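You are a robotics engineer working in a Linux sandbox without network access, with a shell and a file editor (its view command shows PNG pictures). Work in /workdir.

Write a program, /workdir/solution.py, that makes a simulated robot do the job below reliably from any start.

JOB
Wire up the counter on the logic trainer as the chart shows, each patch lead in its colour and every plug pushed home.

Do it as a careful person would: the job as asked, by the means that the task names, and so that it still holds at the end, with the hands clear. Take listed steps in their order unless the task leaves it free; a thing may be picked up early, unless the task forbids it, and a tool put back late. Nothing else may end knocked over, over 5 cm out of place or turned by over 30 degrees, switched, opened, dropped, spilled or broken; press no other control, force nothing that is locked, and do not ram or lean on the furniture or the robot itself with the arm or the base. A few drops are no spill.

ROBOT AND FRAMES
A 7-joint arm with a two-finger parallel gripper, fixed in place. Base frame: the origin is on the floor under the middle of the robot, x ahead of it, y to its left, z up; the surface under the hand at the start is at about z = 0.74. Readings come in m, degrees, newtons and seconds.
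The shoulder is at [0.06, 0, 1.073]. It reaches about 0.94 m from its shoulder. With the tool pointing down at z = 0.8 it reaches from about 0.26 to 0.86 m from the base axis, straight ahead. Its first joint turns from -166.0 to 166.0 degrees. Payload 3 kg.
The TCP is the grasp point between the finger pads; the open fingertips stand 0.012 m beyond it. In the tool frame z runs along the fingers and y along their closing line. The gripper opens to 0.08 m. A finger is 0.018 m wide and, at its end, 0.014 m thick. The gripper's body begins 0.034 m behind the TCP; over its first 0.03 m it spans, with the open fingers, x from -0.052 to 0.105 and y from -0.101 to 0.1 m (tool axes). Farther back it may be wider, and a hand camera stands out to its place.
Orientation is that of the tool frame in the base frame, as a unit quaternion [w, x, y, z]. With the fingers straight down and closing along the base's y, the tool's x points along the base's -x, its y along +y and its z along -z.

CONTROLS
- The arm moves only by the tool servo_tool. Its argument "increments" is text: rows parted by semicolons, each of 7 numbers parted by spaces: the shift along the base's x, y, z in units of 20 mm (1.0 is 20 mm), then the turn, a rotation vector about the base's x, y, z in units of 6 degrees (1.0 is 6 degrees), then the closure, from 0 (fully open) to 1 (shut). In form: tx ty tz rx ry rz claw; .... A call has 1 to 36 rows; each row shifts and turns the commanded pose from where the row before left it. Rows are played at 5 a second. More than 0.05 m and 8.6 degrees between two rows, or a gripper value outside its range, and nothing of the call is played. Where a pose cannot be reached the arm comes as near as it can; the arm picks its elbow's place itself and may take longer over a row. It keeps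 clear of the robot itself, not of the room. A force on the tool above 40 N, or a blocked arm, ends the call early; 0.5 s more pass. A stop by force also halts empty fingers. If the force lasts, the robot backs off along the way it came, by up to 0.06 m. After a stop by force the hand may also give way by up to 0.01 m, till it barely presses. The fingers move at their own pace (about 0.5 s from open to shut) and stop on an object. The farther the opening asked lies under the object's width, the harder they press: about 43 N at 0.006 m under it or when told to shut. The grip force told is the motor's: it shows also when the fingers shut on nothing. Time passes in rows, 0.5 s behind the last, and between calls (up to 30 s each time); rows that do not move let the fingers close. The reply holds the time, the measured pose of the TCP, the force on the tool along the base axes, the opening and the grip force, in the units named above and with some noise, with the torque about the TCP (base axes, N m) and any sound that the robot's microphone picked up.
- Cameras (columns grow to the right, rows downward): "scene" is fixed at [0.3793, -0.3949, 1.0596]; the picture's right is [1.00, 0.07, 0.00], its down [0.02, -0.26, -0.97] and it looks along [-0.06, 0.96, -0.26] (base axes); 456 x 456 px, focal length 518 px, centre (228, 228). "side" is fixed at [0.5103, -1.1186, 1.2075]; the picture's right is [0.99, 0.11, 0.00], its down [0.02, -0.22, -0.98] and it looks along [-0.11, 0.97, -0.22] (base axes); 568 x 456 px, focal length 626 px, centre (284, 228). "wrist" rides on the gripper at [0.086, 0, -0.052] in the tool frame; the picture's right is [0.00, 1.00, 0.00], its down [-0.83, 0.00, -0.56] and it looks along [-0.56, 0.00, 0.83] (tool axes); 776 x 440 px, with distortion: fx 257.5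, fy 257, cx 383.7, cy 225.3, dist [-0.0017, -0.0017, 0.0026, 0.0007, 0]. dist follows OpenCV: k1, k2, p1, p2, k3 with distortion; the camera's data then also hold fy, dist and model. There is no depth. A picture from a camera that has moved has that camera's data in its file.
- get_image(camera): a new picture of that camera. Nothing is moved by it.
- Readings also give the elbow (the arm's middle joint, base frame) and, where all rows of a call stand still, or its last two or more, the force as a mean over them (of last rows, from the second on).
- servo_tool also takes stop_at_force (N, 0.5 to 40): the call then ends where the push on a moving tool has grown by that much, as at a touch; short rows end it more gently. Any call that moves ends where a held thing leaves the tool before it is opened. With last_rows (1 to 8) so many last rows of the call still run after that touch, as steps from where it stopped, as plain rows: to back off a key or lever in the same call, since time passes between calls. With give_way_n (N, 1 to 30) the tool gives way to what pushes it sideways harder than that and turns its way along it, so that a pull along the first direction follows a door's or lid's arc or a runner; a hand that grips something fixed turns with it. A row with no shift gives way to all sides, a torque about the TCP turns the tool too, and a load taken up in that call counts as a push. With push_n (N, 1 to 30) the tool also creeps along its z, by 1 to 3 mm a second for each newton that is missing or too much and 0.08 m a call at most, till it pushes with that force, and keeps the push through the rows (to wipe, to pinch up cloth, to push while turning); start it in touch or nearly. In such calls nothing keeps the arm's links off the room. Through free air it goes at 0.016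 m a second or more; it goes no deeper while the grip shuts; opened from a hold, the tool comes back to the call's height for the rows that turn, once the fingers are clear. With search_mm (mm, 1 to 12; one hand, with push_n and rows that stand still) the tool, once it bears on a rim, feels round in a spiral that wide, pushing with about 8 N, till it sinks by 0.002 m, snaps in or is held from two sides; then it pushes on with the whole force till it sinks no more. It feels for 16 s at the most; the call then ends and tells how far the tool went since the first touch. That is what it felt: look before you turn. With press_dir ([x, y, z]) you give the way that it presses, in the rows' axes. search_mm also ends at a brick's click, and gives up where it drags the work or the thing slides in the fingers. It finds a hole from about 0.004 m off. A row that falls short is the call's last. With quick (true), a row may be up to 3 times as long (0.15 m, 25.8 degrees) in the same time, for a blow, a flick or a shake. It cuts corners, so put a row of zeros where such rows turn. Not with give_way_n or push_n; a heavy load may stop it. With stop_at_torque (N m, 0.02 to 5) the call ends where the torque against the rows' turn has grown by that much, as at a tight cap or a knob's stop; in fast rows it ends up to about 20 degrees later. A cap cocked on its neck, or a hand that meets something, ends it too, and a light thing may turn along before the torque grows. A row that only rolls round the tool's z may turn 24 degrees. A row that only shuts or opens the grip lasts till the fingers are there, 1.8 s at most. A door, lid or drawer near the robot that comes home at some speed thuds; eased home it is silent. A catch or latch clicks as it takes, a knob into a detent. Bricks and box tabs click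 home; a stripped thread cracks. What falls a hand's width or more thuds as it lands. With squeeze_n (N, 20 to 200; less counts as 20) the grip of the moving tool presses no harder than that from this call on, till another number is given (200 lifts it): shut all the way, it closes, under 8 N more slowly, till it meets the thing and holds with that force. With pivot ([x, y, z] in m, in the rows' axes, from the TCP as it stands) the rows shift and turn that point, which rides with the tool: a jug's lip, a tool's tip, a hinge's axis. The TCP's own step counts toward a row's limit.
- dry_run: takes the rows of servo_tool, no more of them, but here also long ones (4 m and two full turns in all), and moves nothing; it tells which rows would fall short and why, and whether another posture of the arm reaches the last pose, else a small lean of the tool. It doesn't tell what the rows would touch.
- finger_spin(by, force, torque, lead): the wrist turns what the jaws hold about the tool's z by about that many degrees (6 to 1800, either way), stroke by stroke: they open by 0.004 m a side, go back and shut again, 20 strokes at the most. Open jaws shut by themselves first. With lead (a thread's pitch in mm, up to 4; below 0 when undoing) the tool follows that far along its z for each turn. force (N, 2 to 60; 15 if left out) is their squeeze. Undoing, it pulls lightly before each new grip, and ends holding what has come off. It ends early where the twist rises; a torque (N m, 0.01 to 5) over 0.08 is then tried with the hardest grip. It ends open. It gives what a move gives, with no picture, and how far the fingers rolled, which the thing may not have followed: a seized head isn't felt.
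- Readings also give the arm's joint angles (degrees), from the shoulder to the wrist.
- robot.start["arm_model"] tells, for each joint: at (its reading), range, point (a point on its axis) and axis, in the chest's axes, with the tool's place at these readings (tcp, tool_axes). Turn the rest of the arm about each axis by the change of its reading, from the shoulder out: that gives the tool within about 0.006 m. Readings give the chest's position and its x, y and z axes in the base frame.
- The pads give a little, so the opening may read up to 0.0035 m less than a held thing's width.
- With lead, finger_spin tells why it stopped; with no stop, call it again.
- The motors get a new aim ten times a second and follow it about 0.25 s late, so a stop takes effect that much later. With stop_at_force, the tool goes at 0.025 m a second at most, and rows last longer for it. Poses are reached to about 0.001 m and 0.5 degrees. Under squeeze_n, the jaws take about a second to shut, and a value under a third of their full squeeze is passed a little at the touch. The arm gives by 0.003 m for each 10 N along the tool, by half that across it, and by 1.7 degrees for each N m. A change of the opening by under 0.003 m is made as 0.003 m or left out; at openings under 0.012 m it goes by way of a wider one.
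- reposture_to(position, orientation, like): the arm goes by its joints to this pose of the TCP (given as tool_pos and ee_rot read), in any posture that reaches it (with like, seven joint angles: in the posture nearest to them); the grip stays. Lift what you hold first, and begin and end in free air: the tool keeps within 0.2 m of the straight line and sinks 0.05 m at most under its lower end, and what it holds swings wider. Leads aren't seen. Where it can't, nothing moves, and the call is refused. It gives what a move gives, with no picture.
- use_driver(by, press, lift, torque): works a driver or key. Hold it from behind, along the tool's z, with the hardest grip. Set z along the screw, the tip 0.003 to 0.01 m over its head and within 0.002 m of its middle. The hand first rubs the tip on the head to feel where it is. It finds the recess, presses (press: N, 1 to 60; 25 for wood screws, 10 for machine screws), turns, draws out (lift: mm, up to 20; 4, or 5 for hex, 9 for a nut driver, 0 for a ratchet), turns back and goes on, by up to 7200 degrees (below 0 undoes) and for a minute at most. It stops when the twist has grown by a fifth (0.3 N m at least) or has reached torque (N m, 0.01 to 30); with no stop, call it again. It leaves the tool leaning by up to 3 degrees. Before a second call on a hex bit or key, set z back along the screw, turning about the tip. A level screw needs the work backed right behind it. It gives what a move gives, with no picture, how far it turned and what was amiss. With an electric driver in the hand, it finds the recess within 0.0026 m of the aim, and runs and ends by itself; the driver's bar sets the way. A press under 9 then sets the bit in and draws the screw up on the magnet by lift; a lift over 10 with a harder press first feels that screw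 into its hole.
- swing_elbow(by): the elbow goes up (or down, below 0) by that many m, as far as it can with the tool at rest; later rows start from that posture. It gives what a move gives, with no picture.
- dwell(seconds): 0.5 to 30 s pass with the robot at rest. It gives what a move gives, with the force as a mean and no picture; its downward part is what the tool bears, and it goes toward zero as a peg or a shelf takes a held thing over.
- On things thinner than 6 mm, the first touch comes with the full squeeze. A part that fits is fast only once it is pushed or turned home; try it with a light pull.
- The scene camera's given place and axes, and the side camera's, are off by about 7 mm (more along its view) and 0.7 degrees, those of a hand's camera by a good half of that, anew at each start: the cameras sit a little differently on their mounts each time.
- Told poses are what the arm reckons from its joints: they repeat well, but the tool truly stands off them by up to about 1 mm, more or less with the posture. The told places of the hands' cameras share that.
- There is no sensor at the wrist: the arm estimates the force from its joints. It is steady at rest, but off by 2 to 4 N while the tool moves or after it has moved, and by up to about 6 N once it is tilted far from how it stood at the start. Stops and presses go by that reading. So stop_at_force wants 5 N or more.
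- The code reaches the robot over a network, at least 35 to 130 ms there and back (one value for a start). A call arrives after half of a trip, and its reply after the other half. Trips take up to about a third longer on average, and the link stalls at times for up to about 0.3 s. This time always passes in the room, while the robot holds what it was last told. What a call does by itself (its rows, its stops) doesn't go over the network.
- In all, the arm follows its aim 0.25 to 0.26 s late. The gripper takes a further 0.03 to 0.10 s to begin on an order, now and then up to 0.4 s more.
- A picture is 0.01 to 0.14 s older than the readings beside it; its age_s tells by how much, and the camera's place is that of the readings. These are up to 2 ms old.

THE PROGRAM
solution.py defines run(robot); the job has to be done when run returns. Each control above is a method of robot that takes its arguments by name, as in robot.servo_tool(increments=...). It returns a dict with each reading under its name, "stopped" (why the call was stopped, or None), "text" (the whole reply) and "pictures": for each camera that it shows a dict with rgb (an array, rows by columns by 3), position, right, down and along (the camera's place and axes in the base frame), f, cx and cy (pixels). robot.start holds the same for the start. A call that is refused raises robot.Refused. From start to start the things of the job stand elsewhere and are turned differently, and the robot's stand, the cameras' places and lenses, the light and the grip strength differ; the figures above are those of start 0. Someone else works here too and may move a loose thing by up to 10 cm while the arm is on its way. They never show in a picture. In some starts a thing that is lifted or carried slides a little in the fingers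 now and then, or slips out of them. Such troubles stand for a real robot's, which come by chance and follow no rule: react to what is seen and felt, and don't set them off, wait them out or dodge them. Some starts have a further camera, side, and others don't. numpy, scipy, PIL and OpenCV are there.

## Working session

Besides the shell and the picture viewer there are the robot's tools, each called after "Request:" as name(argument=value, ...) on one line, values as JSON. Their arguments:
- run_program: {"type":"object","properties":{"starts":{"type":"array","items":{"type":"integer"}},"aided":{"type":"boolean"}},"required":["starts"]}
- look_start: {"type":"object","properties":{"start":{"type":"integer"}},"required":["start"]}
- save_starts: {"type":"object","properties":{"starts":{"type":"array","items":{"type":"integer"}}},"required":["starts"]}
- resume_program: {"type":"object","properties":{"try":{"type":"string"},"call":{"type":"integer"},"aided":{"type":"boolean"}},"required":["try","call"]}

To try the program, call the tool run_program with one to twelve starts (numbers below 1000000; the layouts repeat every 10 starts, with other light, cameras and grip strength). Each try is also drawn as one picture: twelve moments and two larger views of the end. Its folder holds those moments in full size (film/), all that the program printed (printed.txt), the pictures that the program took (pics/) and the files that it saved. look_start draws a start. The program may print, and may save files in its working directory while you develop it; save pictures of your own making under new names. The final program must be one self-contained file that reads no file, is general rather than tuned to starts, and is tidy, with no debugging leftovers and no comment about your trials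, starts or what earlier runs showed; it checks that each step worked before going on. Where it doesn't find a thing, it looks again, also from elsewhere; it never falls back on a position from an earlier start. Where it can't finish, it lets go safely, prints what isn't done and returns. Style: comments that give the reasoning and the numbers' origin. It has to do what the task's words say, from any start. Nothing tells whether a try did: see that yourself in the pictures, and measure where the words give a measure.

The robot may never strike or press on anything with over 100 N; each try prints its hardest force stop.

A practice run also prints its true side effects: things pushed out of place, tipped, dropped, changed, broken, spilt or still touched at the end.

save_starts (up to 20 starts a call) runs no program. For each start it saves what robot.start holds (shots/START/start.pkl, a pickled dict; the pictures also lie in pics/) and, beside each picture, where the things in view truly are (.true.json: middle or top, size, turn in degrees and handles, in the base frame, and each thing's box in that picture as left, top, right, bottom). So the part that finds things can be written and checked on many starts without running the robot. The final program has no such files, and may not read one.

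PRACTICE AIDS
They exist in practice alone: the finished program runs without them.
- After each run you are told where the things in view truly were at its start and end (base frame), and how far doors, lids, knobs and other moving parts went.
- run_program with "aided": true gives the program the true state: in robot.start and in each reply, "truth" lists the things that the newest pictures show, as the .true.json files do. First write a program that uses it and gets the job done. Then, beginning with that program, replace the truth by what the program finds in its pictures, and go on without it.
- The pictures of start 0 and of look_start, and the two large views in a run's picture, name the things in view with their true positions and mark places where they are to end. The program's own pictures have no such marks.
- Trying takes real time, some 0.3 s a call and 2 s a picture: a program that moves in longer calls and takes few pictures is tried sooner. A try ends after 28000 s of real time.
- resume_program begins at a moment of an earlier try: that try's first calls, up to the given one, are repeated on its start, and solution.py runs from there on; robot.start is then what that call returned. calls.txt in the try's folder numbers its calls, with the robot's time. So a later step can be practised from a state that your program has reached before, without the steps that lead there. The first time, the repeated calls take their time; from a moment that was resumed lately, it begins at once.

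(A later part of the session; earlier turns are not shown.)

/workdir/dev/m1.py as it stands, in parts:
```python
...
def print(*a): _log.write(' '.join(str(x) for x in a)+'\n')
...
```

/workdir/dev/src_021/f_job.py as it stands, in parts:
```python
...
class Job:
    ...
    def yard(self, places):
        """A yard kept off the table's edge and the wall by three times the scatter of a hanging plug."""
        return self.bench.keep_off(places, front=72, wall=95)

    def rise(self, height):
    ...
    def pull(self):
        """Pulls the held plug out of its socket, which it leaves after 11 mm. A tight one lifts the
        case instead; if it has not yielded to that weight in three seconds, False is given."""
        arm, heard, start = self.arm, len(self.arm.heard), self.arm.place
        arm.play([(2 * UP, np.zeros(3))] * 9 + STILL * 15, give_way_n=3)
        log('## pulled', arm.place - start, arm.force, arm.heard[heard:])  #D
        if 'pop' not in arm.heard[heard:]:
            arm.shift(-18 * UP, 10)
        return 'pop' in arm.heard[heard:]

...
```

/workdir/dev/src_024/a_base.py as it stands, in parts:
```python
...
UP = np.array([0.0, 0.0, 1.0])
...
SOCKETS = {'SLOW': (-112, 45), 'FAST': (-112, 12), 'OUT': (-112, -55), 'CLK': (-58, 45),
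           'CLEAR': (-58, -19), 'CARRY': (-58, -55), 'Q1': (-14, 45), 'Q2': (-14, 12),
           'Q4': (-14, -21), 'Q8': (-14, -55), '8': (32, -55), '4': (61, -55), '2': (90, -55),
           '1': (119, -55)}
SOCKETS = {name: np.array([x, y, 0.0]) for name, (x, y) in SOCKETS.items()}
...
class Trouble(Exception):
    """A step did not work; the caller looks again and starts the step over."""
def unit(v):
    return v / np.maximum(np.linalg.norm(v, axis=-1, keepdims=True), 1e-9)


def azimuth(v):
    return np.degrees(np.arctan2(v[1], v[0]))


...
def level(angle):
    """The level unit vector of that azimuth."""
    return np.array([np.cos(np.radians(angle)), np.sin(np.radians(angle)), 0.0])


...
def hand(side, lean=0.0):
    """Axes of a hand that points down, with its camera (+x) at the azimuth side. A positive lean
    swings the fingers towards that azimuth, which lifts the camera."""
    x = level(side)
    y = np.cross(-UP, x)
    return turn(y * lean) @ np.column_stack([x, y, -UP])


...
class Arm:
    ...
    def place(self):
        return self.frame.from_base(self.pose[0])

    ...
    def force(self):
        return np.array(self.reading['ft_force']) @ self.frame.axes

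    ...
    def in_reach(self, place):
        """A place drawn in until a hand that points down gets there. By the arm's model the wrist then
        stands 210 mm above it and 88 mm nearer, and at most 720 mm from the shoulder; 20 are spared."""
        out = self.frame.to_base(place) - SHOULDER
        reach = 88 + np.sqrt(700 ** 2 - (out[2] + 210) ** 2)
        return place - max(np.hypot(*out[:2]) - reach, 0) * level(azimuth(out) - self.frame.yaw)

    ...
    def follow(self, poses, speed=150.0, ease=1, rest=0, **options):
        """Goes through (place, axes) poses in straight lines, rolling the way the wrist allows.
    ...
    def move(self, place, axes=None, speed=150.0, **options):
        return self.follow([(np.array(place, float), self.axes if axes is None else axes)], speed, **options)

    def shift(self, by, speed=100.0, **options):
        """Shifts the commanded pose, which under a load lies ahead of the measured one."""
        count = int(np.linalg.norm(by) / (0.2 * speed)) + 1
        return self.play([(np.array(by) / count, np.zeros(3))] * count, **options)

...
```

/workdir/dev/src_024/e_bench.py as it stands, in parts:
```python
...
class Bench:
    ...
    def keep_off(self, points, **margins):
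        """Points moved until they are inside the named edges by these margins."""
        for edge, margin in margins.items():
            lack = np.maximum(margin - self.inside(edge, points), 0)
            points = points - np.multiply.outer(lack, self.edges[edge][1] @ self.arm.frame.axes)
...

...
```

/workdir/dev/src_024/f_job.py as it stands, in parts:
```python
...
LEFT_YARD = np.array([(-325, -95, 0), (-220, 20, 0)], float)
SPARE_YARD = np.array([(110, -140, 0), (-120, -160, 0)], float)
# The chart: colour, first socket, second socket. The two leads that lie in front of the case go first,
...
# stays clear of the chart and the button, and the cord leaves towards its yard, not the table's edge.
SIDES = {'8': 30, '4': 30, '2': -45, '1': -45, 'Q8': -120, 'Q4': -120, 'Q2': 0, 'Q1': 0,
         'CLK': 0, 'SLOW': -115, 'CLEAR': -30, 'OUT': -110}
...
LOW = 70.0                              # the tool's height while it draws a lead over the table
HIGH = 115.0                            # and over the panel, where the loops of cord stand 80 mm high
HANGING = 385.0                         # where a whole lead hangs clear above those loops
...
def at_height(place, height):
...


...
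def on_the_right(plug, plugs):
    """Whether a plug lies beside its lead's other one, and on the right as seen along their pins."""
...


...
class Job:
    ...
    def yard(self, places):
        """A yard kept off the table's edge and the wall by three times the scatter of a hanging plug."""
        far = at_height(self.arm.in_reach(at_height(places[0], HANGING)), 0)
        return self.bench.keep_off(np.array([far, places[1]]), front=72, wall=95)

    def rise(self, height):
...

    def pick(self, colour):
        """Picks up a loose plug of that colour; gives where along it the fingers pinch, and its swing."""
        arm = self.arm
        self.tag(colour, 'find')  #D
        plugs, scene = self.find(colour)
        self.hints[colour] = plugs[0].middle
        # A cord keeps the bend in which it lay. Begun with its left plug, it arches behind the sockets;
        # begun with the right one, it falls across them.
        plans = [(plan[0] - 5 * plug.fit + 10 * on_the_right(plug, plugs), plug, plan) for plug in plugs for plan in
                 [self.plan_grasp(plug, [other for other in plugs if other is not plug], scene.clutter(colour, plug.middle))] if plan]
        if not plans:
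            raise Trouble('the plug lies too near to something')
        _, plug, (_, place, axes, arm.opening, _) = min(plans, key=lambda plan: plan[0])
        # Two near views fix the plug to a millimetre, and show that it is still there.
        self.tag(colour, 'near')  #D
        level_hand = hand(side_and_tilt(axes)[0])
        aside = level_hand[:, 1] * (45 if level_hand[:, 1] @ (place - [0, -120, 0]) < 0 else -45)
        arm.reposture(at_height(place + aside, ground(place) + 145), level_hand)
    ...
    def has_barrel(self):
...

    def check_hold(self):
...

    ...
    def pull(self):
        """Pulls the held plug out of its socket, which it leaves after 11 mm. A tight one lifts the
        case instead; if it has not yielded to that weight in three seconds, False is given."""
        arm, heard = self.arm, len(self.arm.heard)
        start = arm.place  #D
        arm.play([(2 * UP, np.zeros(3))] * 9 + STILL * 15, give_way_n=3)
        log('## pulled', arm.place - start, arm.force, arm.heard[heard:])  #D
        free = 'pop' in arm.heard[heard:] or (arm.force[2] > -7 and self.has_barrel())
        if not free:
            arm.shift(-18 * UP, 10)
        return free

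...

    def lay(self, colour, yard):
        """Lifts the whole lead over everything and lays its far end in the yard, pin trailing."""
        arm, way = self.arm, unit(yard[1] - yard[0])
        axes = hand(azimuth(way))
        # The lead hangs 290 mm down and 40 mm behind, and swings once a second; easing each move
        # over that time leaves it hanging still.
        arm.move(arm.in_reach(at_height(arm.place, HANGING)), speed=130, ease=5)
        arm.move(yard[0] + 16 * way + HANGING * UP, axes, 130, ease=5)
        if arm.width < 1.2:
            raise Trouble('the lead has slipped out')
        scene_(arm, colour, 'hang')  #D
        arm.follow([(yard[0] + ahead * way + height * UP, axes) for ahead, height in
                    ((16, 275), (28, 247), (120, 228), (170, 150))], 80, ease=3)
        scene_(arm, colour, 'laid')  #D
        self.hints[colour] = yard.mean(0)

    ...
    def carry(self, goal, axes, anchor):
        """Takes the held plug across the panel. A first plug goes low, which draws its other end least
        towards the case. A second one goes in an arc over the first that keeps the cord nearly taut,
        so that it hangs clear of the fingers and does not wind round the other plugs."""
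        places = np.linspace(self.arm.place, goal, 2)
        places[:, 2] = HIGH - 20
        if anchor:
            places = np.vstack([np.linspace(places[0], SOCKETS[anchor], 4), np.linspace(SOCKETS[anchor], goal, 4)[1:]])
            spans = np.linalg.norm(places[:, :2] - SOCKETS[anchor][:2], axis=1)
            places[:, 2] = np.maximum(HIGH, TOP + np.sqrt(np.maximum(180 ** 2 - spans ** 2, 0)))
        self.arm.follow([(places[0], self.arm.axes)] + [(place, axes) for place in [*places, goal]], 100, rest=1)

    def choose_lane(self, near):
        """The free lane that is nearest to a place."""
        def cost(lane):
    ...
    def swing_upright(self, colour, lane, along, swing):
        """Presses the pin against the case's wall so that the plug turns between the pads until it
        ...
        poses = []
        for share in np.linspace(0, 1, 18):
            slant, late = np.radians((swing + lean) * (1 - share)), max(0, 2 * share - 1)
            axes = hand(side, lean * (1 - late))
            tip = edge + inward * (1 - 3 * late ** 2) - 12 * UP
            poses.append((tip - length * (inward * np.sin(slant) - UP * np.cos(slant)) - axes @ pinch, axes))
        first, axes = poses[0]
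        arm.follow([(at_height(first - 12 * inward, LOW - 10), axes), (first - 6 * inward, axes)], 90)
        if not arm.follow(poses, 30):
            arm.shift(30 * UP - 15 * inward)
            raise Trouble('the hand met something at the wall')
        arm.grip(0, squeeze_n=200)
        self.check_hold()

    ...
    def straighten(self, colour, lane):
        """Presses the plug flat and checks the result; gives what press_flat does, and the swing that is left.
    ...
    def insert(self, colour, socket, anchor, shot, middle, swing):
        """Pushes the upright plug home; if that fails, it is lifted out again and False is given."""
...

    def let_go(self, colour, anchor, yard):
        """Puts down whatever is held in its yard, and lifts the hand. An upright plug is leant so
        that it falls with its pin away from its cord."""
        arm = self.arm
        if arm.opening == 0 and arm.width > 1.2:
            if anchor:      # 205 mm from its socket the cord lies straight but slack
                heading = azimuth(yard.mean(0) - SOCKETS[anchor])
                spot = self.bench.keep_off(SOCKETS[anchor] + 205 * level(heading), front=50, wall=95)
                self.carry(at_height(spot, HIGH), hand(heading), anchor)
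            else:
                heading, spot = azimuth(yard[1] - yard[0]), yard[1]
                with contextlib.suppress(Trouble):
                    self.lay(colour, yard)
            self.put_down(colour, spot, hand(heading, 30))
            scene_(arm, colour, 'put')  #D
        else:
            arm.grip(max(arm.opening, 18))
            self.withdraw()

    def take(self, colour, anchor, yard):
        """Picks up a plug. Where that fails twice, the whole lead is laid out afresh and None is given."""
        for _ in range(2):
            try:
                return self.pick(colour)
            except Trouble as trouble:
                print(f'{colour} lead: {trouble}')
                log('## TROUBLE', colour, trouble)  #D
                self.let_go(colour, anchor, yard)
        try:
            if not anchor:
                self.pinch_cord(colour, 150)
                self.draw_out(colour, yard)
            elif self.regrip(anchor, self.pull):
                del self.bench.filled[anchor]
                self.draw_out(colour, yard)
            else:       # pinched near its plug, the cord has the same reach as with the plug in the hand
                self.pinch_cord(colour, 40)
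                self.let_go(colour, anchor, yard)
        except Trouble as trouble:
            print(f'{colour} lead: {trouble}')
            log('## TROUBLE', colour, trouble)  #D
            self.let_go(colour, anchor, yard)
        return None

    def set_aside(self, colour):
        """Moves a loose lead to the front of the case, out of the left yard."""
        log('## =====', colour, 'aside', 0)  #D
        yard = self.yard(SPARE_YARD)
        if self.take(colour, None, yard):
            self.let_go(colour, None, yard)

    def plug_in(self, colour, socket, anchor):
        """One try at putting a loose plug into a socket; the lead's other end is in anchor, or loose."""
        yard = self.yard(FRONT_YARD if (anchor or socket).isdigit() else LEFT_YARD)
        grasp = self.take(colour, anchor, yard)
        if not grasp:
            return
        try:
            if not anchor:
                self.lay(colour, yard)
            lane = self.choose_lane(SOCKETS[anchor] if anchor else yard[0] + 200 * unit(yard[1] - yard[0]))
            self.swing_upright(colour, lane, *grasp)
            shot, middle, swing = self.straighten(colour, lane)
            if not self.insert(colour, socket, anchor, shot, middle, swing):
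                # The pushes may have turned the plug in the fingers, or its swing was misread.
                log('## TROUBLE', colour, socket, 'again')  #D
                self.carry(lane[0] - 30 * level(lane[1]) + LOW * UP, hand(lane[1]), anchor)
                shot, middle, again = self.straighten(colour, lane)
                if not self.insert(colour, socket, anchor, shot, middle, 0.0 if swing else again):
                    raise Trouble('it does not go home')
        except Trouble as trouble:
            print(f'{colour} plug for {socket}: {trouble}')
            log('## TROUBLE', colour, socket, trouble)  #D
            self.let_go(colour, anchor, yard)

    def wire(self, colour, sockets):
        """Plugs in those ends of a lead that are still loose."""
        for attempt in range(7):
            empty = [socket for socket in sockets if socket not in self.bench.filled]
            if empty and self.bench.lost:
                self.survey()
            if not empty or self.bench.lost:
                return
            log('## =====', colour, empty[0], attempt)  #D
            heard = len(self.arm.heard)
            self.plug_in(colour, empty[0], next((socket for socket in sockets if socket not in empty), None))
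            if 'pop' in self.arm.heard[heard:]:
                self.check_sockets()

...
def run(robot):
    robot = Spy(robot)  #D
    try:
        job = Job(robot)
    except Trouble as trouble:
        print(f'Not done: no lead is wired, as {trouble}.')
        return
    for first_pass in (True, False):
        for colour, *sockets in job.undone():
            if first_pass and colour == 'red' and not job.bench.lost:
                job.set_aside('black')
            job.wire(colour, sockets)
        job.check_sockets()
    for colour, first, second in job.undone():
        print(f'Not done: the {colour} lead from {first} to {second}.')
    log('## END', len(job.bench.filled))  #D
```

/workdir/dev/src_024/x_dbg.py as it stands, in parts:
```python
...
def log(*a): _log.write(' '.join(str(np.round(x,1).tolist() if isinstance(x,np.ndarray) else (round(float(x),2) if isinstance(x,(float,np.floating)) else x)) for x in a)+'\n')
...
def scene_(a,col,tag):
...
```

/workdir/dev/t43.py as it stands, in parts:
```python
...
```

```bash
cd /workdir; python3 - <<'E'
p='src/f_job.py'; s=open(p).read()
def rep(a,b):
    global s
    assert s.count(a)==1,(s.count(a),a)
    s=s.replace(a,b)
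rep("SPARE_YARD = np.array([(110, -140, 0), (-120, -160, 0)], float)","SPARE_YARD = np.array([(110, -128, 0), (-120, -135, 0)], float)")
rep("'Q2': 0, 'Q1': 0,","'Q2': 0, 'Q1': -30,")
rep('''        far = at_height(self.arm.in_reach(at_height(places[0], HANGING)), 0)
        return self.bench.keep_off(np.array([far, places[1]]), front=72, wall=95)
''','''        return self.bench.keep_off(places, front=72, wall=95)
''')
rep('''    def pick(self, colour):
        """Picks up a loose plug of that colour; gives where along it the fingers pinch, and its swing."""
''','''    def pick(self, colour, right):
        """Picks up a loose plug of that colour, of two side by side the right or the left one as asked.
        Gives where along it the fingers pinch, and its swing."""
''')
rep('''        # A cord keeps the bend in which it lay. Begun with its left plug, it arches behind the sockets;
        # begun with the right one, it falls across them.
        plans = [(plan[0] - 5 * plug.fit + 10 * on_the_right(plug, plugs), plug, plan) for plug in plugs for plan in
''','''        plans = [(plan[0] - 5 * plug.fit + 10 * (on_the_right(plug, plugs) != right), plug, plan) for plug in plugs for plan in
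''')
rep('''        arm, heard = self.arm, len(self.arm.heard)
        start = arm.place  #D
''','''        arm, heard, start = self.arm, len(self.arm.heard), self.arm.place
''')
rep('''        free = 'pop' in arm.heard[heard:] or (arm.force[2] > -7 and self.has_barrel())
        if not free:
            arm.shift(-18 * UP, 10)
''','''        free = 'pop' in arm.heard[heard:] or (arm.place[2] > start[2] + 14 and self.has_barrel())
        if not free:
            arm.move(start, speed=10)
''')
rep('''    def lay(self, colour, yard):
        """Lifts the whole lead over everything and lays its far end in the yard, pin trailing."""
        arm, way = self.arm, unit(yard[1] - yard[0])
        axes = hand(azimuth(way))
        # The lead hangs 290 mm down and 40 mm behind, and swings once a second; easing each move
        # over that time leaves it hanging still.
        arm.move(arm.in_reach(at_height(arm.place, HANGING)), speed=130, ease=5)
        arm.move(yard[0] + 16 * way + HANGING * UP, axes, 130, ease=5)
        if arm.width < 1.2:
            raise Trouble('the lead has slipped out')
        scene_(arm, colour, 'hang')  #D
        arm.follow([(yard[0] + ahead * way + height * UP, axes) for ahead, height in
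                    ((16, 275), (28, 247), (120, 228), (170, 150))], 80, ease=3)
''','''    def lay(self, colour, yard, upright):
        """Lets the whole lead hang over the yard and lays its far end there, pin trailing. A lead just
        picked up is first lifted over everything; held by an upright plug, it hangs 45 mm shorter."""
        arm, way = self.arm, unit(yard[1] - yard[0])
        axes = hand(azimuth(way))
        places = [arm.in_reach(yard[0] + ahead * way + (height - 45 * upright) * UP) for ahead, height in
                  ((16, HANGING), (16, 275), (28, 247), (120, 228), (170, 150))]
        # The lead hangs 290 mm down and 40 mm behind, and swings once a second; easing each move
        # over that time leaves it hanging still.
        arm.move(arm.in_reach(at_height(arm.place, max(arm.place[2], HIGH if upright else HANGING))), speed=130, ease=5)
        arm.move(places[0], axes, 130, ease=5)
        if arm.width < 1.2:
            raise Trouble('the lead has slipped out')
        scene_(arm, colour, 'hang')  #D
        arm.follow([(place, axes) for place in places[1:]], 80, ease=3)
''')
rep('''        if not arm.follow(poses, 30):
            arm.shift(30 * UP - 15 * inward)
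''','''        if not arm.follow(poses, 30):
            arm.shift(30 * UP - 15 * inward)
            self.check_hold()
''')
rep('''    def let_go(self, colour, anchor, yard):
''','''    def let_go(self, colour, anchor, yard, upright=True):
''')
rep('''            if anchor:      # 205 mm from its socket the cord lies straight but slack
                heading = azimuth(yard.mean(0) - SOCKETS[anchor])
                spot = self.bench.keep_off(SOCKETS[anchor] + 205 * level(heading), front=50, wall=95)
                self.carry(at_height(spot, HIGH), hand(heading), anchor)
''','''            if anchor:
                # 205 mm from its socket the cord lies straight but slack, unless it is hitched round something.
                heading = azimuth(yard.mean(0) - SOCKETS[anchor])
                near, far = self.bench.keep_off(SOCKETS[anchor] + np.outer([150, 205], level(heading)), front=50, wall=95)
                self.carry(at_height(near, HIGH), hand(heading), anchor)
                slack = arm.move(at_height(far, HIGH), speed=25, stop_at_force=5)
                spot = far if slack else at_height(arm.place - 25 * level(heading), 0)
''')
rep('''                    self.lay(colour, yard)
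            self.put_down''','''                    self.lay(colour, yard, upright)
            self.put_down''')
rep('''    def take(self, colour, anchor, yard):
''','''    def take(self, colour, anchor, yard, right=False):
''')
rep("return self.pick(colour)","return self.pick(colour, right)")
rep('''        """Moves a loose lead to the front of the case, out of the left yard."""
''','''        """Moves a loose lead to the front of the case, out of the left yard. A cord keeps the bend in
        which it lay; taken by its right plug, it bulges towards the case and not the table's edge."""
''')
rep('''        if self.take(colour, None, yard):
            self.let_go(colour, None, yard)
''','''        if self.take(colour, None, yard, right=True):
            self.let_go(colour, None, yard, upright=False)
''')
rep('''        """One try at putting a loose plug into a socket; the lead's other end is in anchor, or loose."""
''','''        """One try at putting a loose plug into a socket; the lead's other end is in anchor, or loose.
        Begun with its left plug, a lead arches behind the sockets instead of falling across them."""
''')
a=s.index("            if not anchor:\n                self.lay(colour, yard)\n            lane =")
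b=s.index("        except Trouble as trouble:\n            print(f'{colour} plug for")
s=s[:a]+'''            if not anchor:
                self.lay(colour, yard, upright=False)
            edge, side = lane = self.choose_lane(SOCKETS[anchor] if anchor else yard[0] + 200 * unit(yard[1] - yard[0]))
            self.swing_upright(colour, lane, *grasp)
            swing = 0.0
            # After a failed push the plug is straightened anew: it may have turned in the fingers.
            # If the hand leant for a swing the first time, that swing may have been misread.
            for again in (False, True):
                if again:
                    log('## TROUBLE', colour, socket, 'again')  #D
                    self.carry(edge - 30 * level(side) + LOW * UP, hand(side), anchor)
                shot, middle, seen = self.straighten(colour, lane)
                swing = 0.0 if swing else seen
                if side == 90 and not anchor:       # at the front wall the cord throws its far end towards the table's edge
                    self.lay(colour, yard, upright=True)
                if self.insert(colour, socket, anchor, shot, middle, swing):
                    return
            raise Trouble('it does not go home')
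'''+s[b:]
rep('''    def wire(self, colour, sockets):
        """Plugs in those ends of a lead that are still loose."""
        for attempt in range(7):
''','''    def wire(self, colour, sockets, attempts):
        """Plugs in those ends of a lead that are still loose."""
        for attempt in range(attempts):
''')
rep("job.wire(colour, sockets)","job.wire(colour, sockets, 6 if first_pass else 3)")
open(p,'w').write(s)
E
./build.sh && python3 dev/fake.py; tail -3 /tmp/fk/log.txt; python3 dev/t43.py 024 green:4 blue:8 red:Q1 yellow:Q2 white:CLK black:CLEAR
```

```text
1447 ../solution.py
  586 serv 1018.0 [-0.0, -30.0, 150.0] -90 0 F [0.0, 0.0, 0.0] w 18.0 q [0, 0, 0, 0, 0, 0, 21] 16s  
  588 serv 1019.1 [110.0, -70.0, 150.0] -90 0 F [0.0, 0.0, 0.0] w 18.0 q [0, 0, 0, 0, 0, 0, 12] 16s  
## END 12
== green
63 g30.0 0.0 24 | laid:-170,-145 a-175 d18 | L100.0, -85. | before:-152,-169 a-174 d17 | upright:-117,-167 a177 d18 | hover:-73,-172 a-140 d18 | up:-72,-172 a-121 d18
64 g-25.0 0.0 24 | laid:-167,-141 a-177 d18 | L100.0, -85. | before:-150,-167 a-178 d17 | upright:-105,-189 a-177 d18 | hover:-84,-170 a-140 d18 | up:-82,-171 a-122 d18
65 g-28.0 0.0 24 | laid:-167,-145 a-177 d18 | L100.0, -85. | before:-151,-178 a-169 d18 | upright:36,-274 a-126 d80 | hover:56,-270 a-120 d39 | up:25,-271 a-102 d38
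66 g19.0 0.0 24 | laid:-168,-145 a-177 d18 | L100.0, -85. | before:-149,-170 a-178 d17 | upright:-98,-196 a-175 d18 | hover:-79,-177 a-137 d18 | up:-78,-176 a-119 d18
67 g23.0 0.0 24 | laid:-170,-144 a-176 d18 | L100.0, -85. | before:-150,-169 a-179 d17 | upright:-110,-185 a-179 d18 | hover:-78,-160 a-142 d18 | up:-75,-160 a-122 d18
68 g38.0 0.0 24 | laid:-166,-144 a-176 d18 | L100.0, -85. | before:-148,-169 a-179 d17 | upright:-98,-194 a-176 d18 | hover:-80,-180 a-137 d18 | up:-77,-180 a-117 d18
69 g28.0 0.0 24 | laid:-165,-145 a-177 d18 | L100.0, -85. | before:-148,-170 a-176 d17 | upright:-112,-182 a176 d18 | hover:-80,-158 a-144 d18 | up:-77,-159 a-126 d18
70 g23.0 0.0 24 | laid:-168,-144 a-175 d18 | L100.0, -85. | before:-150,-167 a-177 d17 | upright:-114,-178 a179 d18 | hover:-81,-169 a-142 d18 | up:-80,-169 a-124 d18
71 g4.0 0.0 24 | laid:-170,-145 a-176 d18 | L100.0, -85. | before:-150,-170 a-179 d17 | upright:-111,-182 a179 d18 | hover:-80,-157 a-144 d18 | up:-78,-159 a-127 d18
72 g17.0 0.0 24 | laid:-164,-145 a-176 d18 | L100.0, -85. | before:-149,-168 a-176 d17 | upright:-112,-179 a-180 d18 | hover:-78,-171 a-147 d18 | up:-77,-170 a-122 d18
== blue
63 g162.0 0.0 24 | laid:-167,-141 a-178 d18 | L100.0, -85. | before:-161,-174 a-165 d18 | upright:68,-249 a-101 d86
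64 g165.0 0.0 24 | laid:-154,-130 a-179 d29 | L100.0, -85. | before:-139,-141 a150 d18 | upright:-118,-154 a158 d18 | hover:-96,-155 a161 d19 | up:-115,-157 a51 d18
65 g-125.0 0.0 24 | laid:-144,-114 a-176 d31 | L100.0, -85. | before:-149,-114 a-169 d18 | upright:-134,-113 a-177 d4 | hover:-120,-99 a-38 d0 | up:-121,-99 a-41 d0
66 g160.0 0.0 24 | L100.0, -85.
67 g-142.0 0.0 25 | L100.0, -85.
68 g-159.0 0.0 24 | L100.0, -85.
69 g-173.0 0.0 24 | laid:-165,-142 a-177 d18 | L100.0, -85. | before:-151,-166 a-178 d17 | upright:-115,-182 a-178 d18 | hover:-97,-167 a-134 d18 | up:-98,-169 a-115 d18
70 g167.0 0.0 24 | laid:-165,-143 a-178 d18 | L100.0, -85. | before:-159,-181 a-166 d18 | upright:102,-248 a-67 d87 | hover:90,-253 a-75 d56
71 g157.0 0.0 25 | L100.0, -85. | up:-92,-182 a-105 d18
72 g-142.0 0.0 24 | L100.0, -85.
== red
63 g-115.0 0.0 24 | laid:-280,-113 a-16 d17 | L-140.0, 13. | before:-283,-122 a-142 d18 | upright:-279,-141 a-121 d17 | hover:-167,-43 a36 d18 | up:-168,-42 a42 d18
64 g-97.0 0.0 24 | laid:-332,-118 a-127 d18 | L-140.0, 13. | before:-332,-111 a-107 d17 | upright:-326,-85 a-125 d18 | hover:-204,-28 a-144 d18 | up:-202,-26 a-132 d10
65 
66 g-106.0 0.0 24 | laid:-316,-133 a-121 d18 | L-140.0, 13. | before:-314,-124 a-99 d17 | upright:-311,-95 a-120 d18 | hover:-211,-67 a-147 d18 | up:-209,-67 a-137 d18
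67 g-112.0 0.0 24 | laid:-334,-112 a-128 d18 | L-140.0, 13. | before:-331,-108 a-108 d17 | upright:-325,-82 a-127 d18 | hover:-217,-57 a-149 d18 | up:-216,-57 a-140 d18
68 g-87.0 0.0 24 | laid:-302,-125 a-119 d18 | L-140.0, 13. | before:-310,-125 a-127 d18 | upright:-298,-134 a-104 d18 | hover:-193,-65 a-71 d18 | up:-193,-65 a-69 d18
69 laid:-308,-93 a21 d18
70 g-110.0 0.0 24 | laid:-335,-118 a-130 d18 | L-140.0, 13. | before:-331,-159 a-107 d17 | upright:-295,-135 a-115 d18 | hover:-172,-40 a-129 d18 | up:-173,-41 a-121 d18
71 g-119.0 0.0 24 | laid:-242,-175 a-99 d18 | L-140.0, 13. | before:-245,-161 a-76 d17 | upright:-258,-125 a-94 d18 | hover:-163,-52 a-121 d18 | up:-163,-53 a-114 d18
72 g-85.0 0.0 24 | laid:-337,-116 a-129 d18 | L-140.0, 13. | before:-336,-110 a-108 d17 | upright:-329,-81 a-129 d18 | hover:-209,-30 a-149 d18 | up:-207,-30 a-138 d18
== yellow
63 
64 g-79.0 0.0 24 | laid:-338,-108 a-114 d18 | L-140.0, 13. | before:-286,-107 a-67 d0 | upright:-281,-101 a-92 d0 | hover:-206,-32 a-135 d7 | up:-206,-33 a-125 d8
65 
66 g-93.0 0.0 24 | laid:-335,-141 a-126 d18 | L-140.0, 13. | before:-328,-124 a-108 d17 | upright:-318,-91 a-126 d18 | hover:-199,-40 a-149 d18 | up:-199,-40 a-139 d18
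67 g-102.0 0.0 24 | laid:-346,-111 a-137 d18 | L-140.0, 13. | before:-343,-105 a-116 d17 | upright:-332,-82 a-132 d18 | hover:-217,-46 a-156 d18 | up:-217,-46 a-146 d18
68 g-63.0 0.0 24 | laid:-326,-117 a-123 d18 | L-140.0, 13. | before:-321,-112 a-90 d17 | upright:-312,-88 a-115 d18 | hover:-196,-44 a-138 d18 | up:-196,-46 a-125 d18
69 g-71.0 0.0 24 | laid:-345,-105 a-151 d18 | L-140.0, 13. | before:-334,-99 a-111 d17 | upright:-316,-50 a-137 d18 | hover:-194,-7 a-148 d18 | up:-194,-7 a-140 d18
70 g-89.0 0.0 24 | laid:-334,-117 a-129 d18 | L-140.0, 13. | before:-332,-112 a-110 d17 | upright:-323,-87 a-127 d18 | hover:-201,-44 a-150 d18 | up:-201,-45 a-139 d18
71 g-105.0 0.0 24 | laid:-314,-145 a-124 d18 | L-140.0, 13. | before:-312,-136 a-102 d17 | upright:-306,-104 a-119 d18 | hover:-186,-53 a-140 d18 | up:-187,-55 a-130 d18
72 g-92.0 0.0 24 | laid:-316,-79 a-128 d31 | L-140.0, 13. | before:-317,-77 a-125 d18 | upright:-268,-47 a-83 d18 | hover:-178,-14 a-69 d18 | up:-178,-14 a-47 d18
== white
63 
64 laid:-293,-76 a22 d18
65 
66 g-103.0 0.0 18 | laid:-303,-125 a-119 d18 | L-140.0, 13. | before:-303,-119 a-98 d17 | upright:-302,-97 a-118 d18 | hover:-222,-71 a-136 d18 | up:-223,-76 a-124 d18
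67 g-120.0 0.0 24 | laid:-344,-107 a-136 d18 | L-140.0, 13. | before:-341,-103 a-117 d17 | upright:-328,-78 a-134 d18 | hover:-195,-6 a-131 d18 | up:-195,-9 a-119 d18
68 g-80.0 0.0 24 | laid:-331,-121 a-131 d18 | L-140.0, 13. | before:-328,-115 a-108 d17 | upright:-319,-90 a-127 d18 | hover:-215,-33 a-135 d18 | up:-215,-35 a-123 d18
69 g-114.0 0.0 24 | laid:-331,-116 a-129 d18 | L-140.0, 13. | before:-329,-110 a-110 d17 | upright:-320,-87 a-128 d18 | hover:-203,-19 a-133 d18 | up:-203,-22 a-120 d18
70 g-76.0 0.0 24 | laid:-333,-114 a-130 d18 | L-140.0, 13. | before:-332,-109 a-109 d17 | upright:-322,-88 a-128 d18 | hover:-212,-25 a-134 d18 | up:-212,-27 a-123 d18
71 g-113.0 0.0 24 | laid:-315,-140 a-123 d18 | L-140.0, 13. | before:-313,-133 a-103 d17 | upright:-305,-105 a-119 d18 | hover:-202,-36 a-127 d18 | up:-202,-39 a-115 d18
72 laid:-289,-75 a20 d18
== black
63 
64 
65 g-32.0 0.0 24 | g-32.0 0.0 24
66 g144.0 0.0 24 | laid:-331,-122 a-126 d18 | L-140.0, 13. | before:-330,-114 a-106 d17 | upright:-323,-83 a-127 d18 | hover:-255,-50 a-157 d17 | up:-252,-49 a-145 d18
67 g145.0 0.0 24 | laid:-348,-96 a-134 d18 | L-140.0, 13. | before:-345,-91 a-112 d17 | upright:-335,-64 a-137 d18 | hover:-252,-25 a-161 d18 | up:-252,-27 a-149 d18
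68 g163.0 0.0 24 | laid:-338,-91 a-145 d18 | L-140.0, 13. | before:-332,-66 a-114 d17 | upright:-326,-34 a-145 d18 | hover:-241,-6 a-169 d18 | up:-236,-9 a-159 d18
69 g52.0 10.0 24 | laid:-340,-111 a-95 d20 | L-140.0, 13. | before:-357,-104 a-103 d17 | upright:-364,-89 a-118 d18 | hover:-259,-36 a-88 d18 | up:-270,-29 a-180 d18
70 g148.0 0.0 24 | laid:-342,-96 a-137 d18 | L-140.0, 13. | before:-336,-88 a-110 d17 | upright:-318,-52 a-134 d18 | hover:-250,-22 a-176 d18 | up:-251,-29 a-152 d18
71 g-169.0 0.0 24 | laid:-330,-117 a-120 d18 | L-140.0, 13. | before:-325,-102 a-87 d17 | upright:-341,6 a-147 d18 | hover:-247,29 a-179 d18 | up:-247,28 a-173 d18
72 g159.0 10.0 24 | laid:-362,-110 a-130 d18 | L-140.0, 13. | before:-359,-103 a-112 d17 | upright:-343,-72 a-132 d18 | hover:-258,-36 a-156 d18 | up:-255,-35 a-143 d18
```

```bash
cd /workdir; python3 - <<'E'
p='src/f_job.py'; s=open(p).read()
def rep(a,b):
    global s
    assert s.count(a)==1,(s.count(a),a)
    s=s.replace(a,b)
rep('''                  ((16, HANGING), (16, 275), (28, 247), (120, 228), (170, 150))]
''','''                  ((16, 275), (28, 247), (120, 228), (170, 150))]
''')
rep("arm.move(places[0], axes, 130, ease=5)","arm.move(arm.in_reach(at_height(places[0], HANGING)), axes, 130, ease=5)")
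rep("for place in places[1:]], 80, ease=3)","for place in places], 80, ease=3)")
open(p,'w').write(s)
E
./build.sh && python3 dev/fake.py; tail -1 /tmp/fk/log.txt; rm -rf dev/src_025; cp -r src dev/src_025
```

```text
1447 ../solution.py
## END 12
```

Request:
run_program(starts=[73,75,74], aided=true)

```text
start 73: the program ran to its end; ended at 2325 s after 1233 calls; force stops 1, the hardest at 40 N; side effects: none; picture: runs/025_start73/film.png
truly, at the start (base frame, m): white patch lead middle [0.648, 0.438, 0.742]; white patch plug middle [0.555, 0.436, 0.746], turned -78.0 degrees; white patch plug middle [0.563, 0.4, 0.746], turned -78.0 degrees; black patch lead middle [0.226, 0.78, 0.742]; black patch plug middle [0.153, 0.754, 0.746], turned -54.0 degrees; black patch plug middle [0.174, 0.725, 0.746], turned -54.0 degrees; red patch lead middle [0.136, 0.749, 0.742]; red patch plug middle [0.099, 0.699, 0.746], turned -69.0 degrees; red patch plug middle [0.112, 0.666, 0.746], turned -69.0 degrees; yellow patch lead middle [0.509, 0.418, 0.742]; yellow patch plug middle [0.437, 0.374, 0.746], turned -63.0 degrees; yellow patch plug middle [0.453, 0.342, 0.746], turned -63.0 degrees; green patch lead middle [0.02, 0.586, 0.742]; green patch plug middle [0.105, 0.549, 0.746], turned 78.0 degrees; green patch plug middle [0.113, 0.584, 0.746], turned 78.0 degrees; blue patch lead middle [0.257, 0.386, 0.742]
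truly, at the end (base frame, m): white patch lead middle [0.295, 0.639, 0.843]; white patch plug middle [0.257, 0.684, 0.785], turned -99.0 degrees; white patch plug middle [0.297, 0.648, 0.785], turned 34.0 degrees; black patch lead middle [0.22, 0.625, 0.807]; black patch plug middle [0.19, 0.61, 0.788], turned -108.0 degrees; black patch plug middle [0.254, 0.6, 0.785], turned 50.0 degrees; red patch lead middle [0.362, 0.532, 0.808]; red patch plug middle [0.362, 0.456, 0.785], turned -176.0 degrees; red patch plug middle [0.33, 0.619, 0.785], turned 0.0 degrees; yellow patch lead middle [0.363, 0.533, 0.822]; yellow patch plug middle [0.341, 0.475, 0.785], turned 92.0 degrees; yellow patch plug middle [0.308, 0.594, 0.785], turned 40.0 degrees; green patch lead middle [0.273, 0.517, 0.792]; green patch plug middle [0.319, 0.494, 0.785], turned 84.0 degrees; green patch plug middle [0.286, 0.57, 0.785], turned 171.0 degrees; blue patch lead middle [0.266, 0.538, 0.802]
green lead: the plug lies too near to something
green lead: the plug lies too near to something
green lead: the plug lies too near to something
green lead: the plug lies too near to something
green lead: the plug is not as it seemed
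blue lead: the plug lies too near to something
blue lead: the plug lies too near to something
red lead: something lies under the fingers
red plug for 1: the plug did not meet the wall
black plug for OUT: the barrel has slipped from the fingers
black lead: no loose plug is found
black lead: no loose plug is found

start 75: the program ran to its end; ended at 2148 s after 1140 calls; force stops 1, the hardest at 40 N; side effects: none; picture: runs/025_start75/film.png
truly, at the start (base frame, m): white patch lead middle [0.397, 0.318, 0.742]; white patch plug middle [0.304, 0.319, 0.746], turned -80.0 degrees; white patch plug middle [0.31, 0.284, 0.746], turned -80.0 degrees; black patch lead middle [0.175, 0.787, 0.749]; black patch plug middle [0.097, 0.771, 0.746], turned -34.0 degrees; black patch plug middle [0.127, 0.75, 0.746], turned -34.0 degrees; red patch lead middle [0.098, 0.724, 0.743]; red patch plug middle [0.019, 0.675, 0.746], turned -46.0 degrees; red patch plug middle [0.044, 0.648, 0.746], turned -46.0 degrees; yellow patch lead middle [0.493, 0.492, 0.742]; yellow patch plug middle [0.4, 0.498, 0.746], turned -83.0 degrees; yellow patch plug middle [0.404, 0.463, 0.746], turned -83.0 degrees; green patch lead middle [0.061, 0.611, 0.742]; green patch plug middle [0.071, 0.519, 0.746], turned 17.0 degrees; green patch plug middle [0.105, 0.53, 0.746], turned 17.0 degrees; blue patch lead middle [0.28, 0.319, 0.742]
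truly, at the end (base frame, m): white patch lead middle [0.175, 0.681, 0.804]; white patch plug middle [0.235, 0.682, 0.785], turned 81.0 degrees; white patch plug middle [0.197, 0.72, 0.785], turned 109.0 degrees; black patch lead middle [0.131, 0.659, 0.802]; black patch plug middle [0.127, 0.649, 0.785], turned 38.0 degrees; black patch plug middle [0.19, 0.636, 0.785], turned -178.0 degrees; red patch lead middle [0.253, 0.578, 0.811]; red patch plug middle [0.267, 0.651, 0.785], turned 9.0 degrees; red patch plug middle [0.291, 0.486, 0.785], turned 11.0 degrees; yellow patch lead middle [0.257, 0.567, 0.849]; yellow patch plug middle [0.27, 0.507, 0.785], turned -22.0 degrees; yellow patch plug middle [0.243, 0.627, 0.787], turned 36.0 degrees; green patch lead middle [0.271, 0.582, 0.807]; green patch plug middle [0.22, 0.604, 0.785], turned -68.0 degrees; green patch plug middle [0.249, 0.527, 0.785], turned 74.0 degrees; blue patch lead middle [0.196, 0.54, 0.814]
blue lead: the plug lies too near to something
blue lead: the plug lies too near to something
blue lead: the fingers missed the barrel
blue lead: the plug lies too near to something
blue lead: the plug lies too near to something
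blue lead: the plug is not as it seemed
blue lead: the plug is not as it seemed
white plug for CLK: the plug did not meet the wall
black lead: the fingers missed the barrel
black lead: the plug lies too near to something

start 74: the program ran to its end; ended at 1930 s after 975 calls; force stops 1, the hardest at 40 N; side effects: none; picture: runs/025_start74/film.png
truly, at the start (base frame, m): white patch lead middle [0.509, 0.002, 0.742]; white patch plug middle [0.429, 0.048, 0.746], turned -109.0 degrees; white patch plug middle [0.417, 0.015, 0.746], turned -109.0 degrees; black patch lead middle [0.635, 0.498, 0.742]; black patch plug middle [0.544, 0.516, 0.746], turned -90.0 degrees; black patch plug middle [0.544, 0.48, 0.746], turned -90.0 degrees; red patch lead middle [0.495, 0.57, 0.742]; red patch plug middle [0.404, 0.588, 0.746], turned -90.0 degrees; red patch plug middle [0.404, 0.552, 0.746], turned -90.0 degrees; yellow patch lead middle [0.684, 0.105, 0.742]; yellow patch plug middle [0.59, 0.121, 0.746], turned -72.0 degrees; yellow patch plug middle [0.601, 0.087, 0.746], turned -72.0 degrees; green patch lead middle [0.439, 0.458, 0.742]; green patch plug middle [0.395, 0.376, 0.746], turned -17.0 degrees; green patch plug middle [0.429, 0.365, 0.746], turned -17.0 degrees; blue patch lead middle [0.418, 0.088, 0.742]
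truly, at the end (base frame, m): white patch lead middle [0.643, 0.392, 0.863]; white patch plug middle [0.611, 0.418, 0.785], turned -136.0 degrees; white patch plug middle [0.617, 0.364, 0.785], turned -8.0 degrees; black patch lead middle [0.558, 0.412, 0.818]; black patch plug middle [0.512, 0.406, 0.785], turned -131.0 degrees; black patch plug middle [0.554, 0.357, 0.785], turned 55.0 degrees; red patch lead middle [0.606, 0.228, 0.807]; red patch plug middle [0.539, 0.177, 0.785], turned -67.0 degrees; red patch plug middle [0.623, 0.321, 0.785], turned -32.0 degrees; yellow patch lead middle [0.606, 0.246, 0.824]; yellow patch plug middle [0.536, 0.205, 0.785], turned -46.0 degrees; yellow patch plug middle [0.59, 0.317, 0.785], turned 16.0 degrees; green patch lead middle [0.562, 0.294, 0.797]; green patch plug middle [0.557, 0.313, 0.785], turned 123.0 degrees; green patch plug middle [0.532, 0.234, 0.785], turned 45.0 degrees; blue patch lead middle [0.527, 0.31, 0.825]
green lead: the plug lies too near to something
green lead: the plug lies too near to something
green lead: no loose plug is found
green lead: no loose plug is found
green lead: the plug lies too near to something
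green lead: the plug lies too near to something
blue lead: something lies under the fingers
blue lead: something lies under the fingers
```

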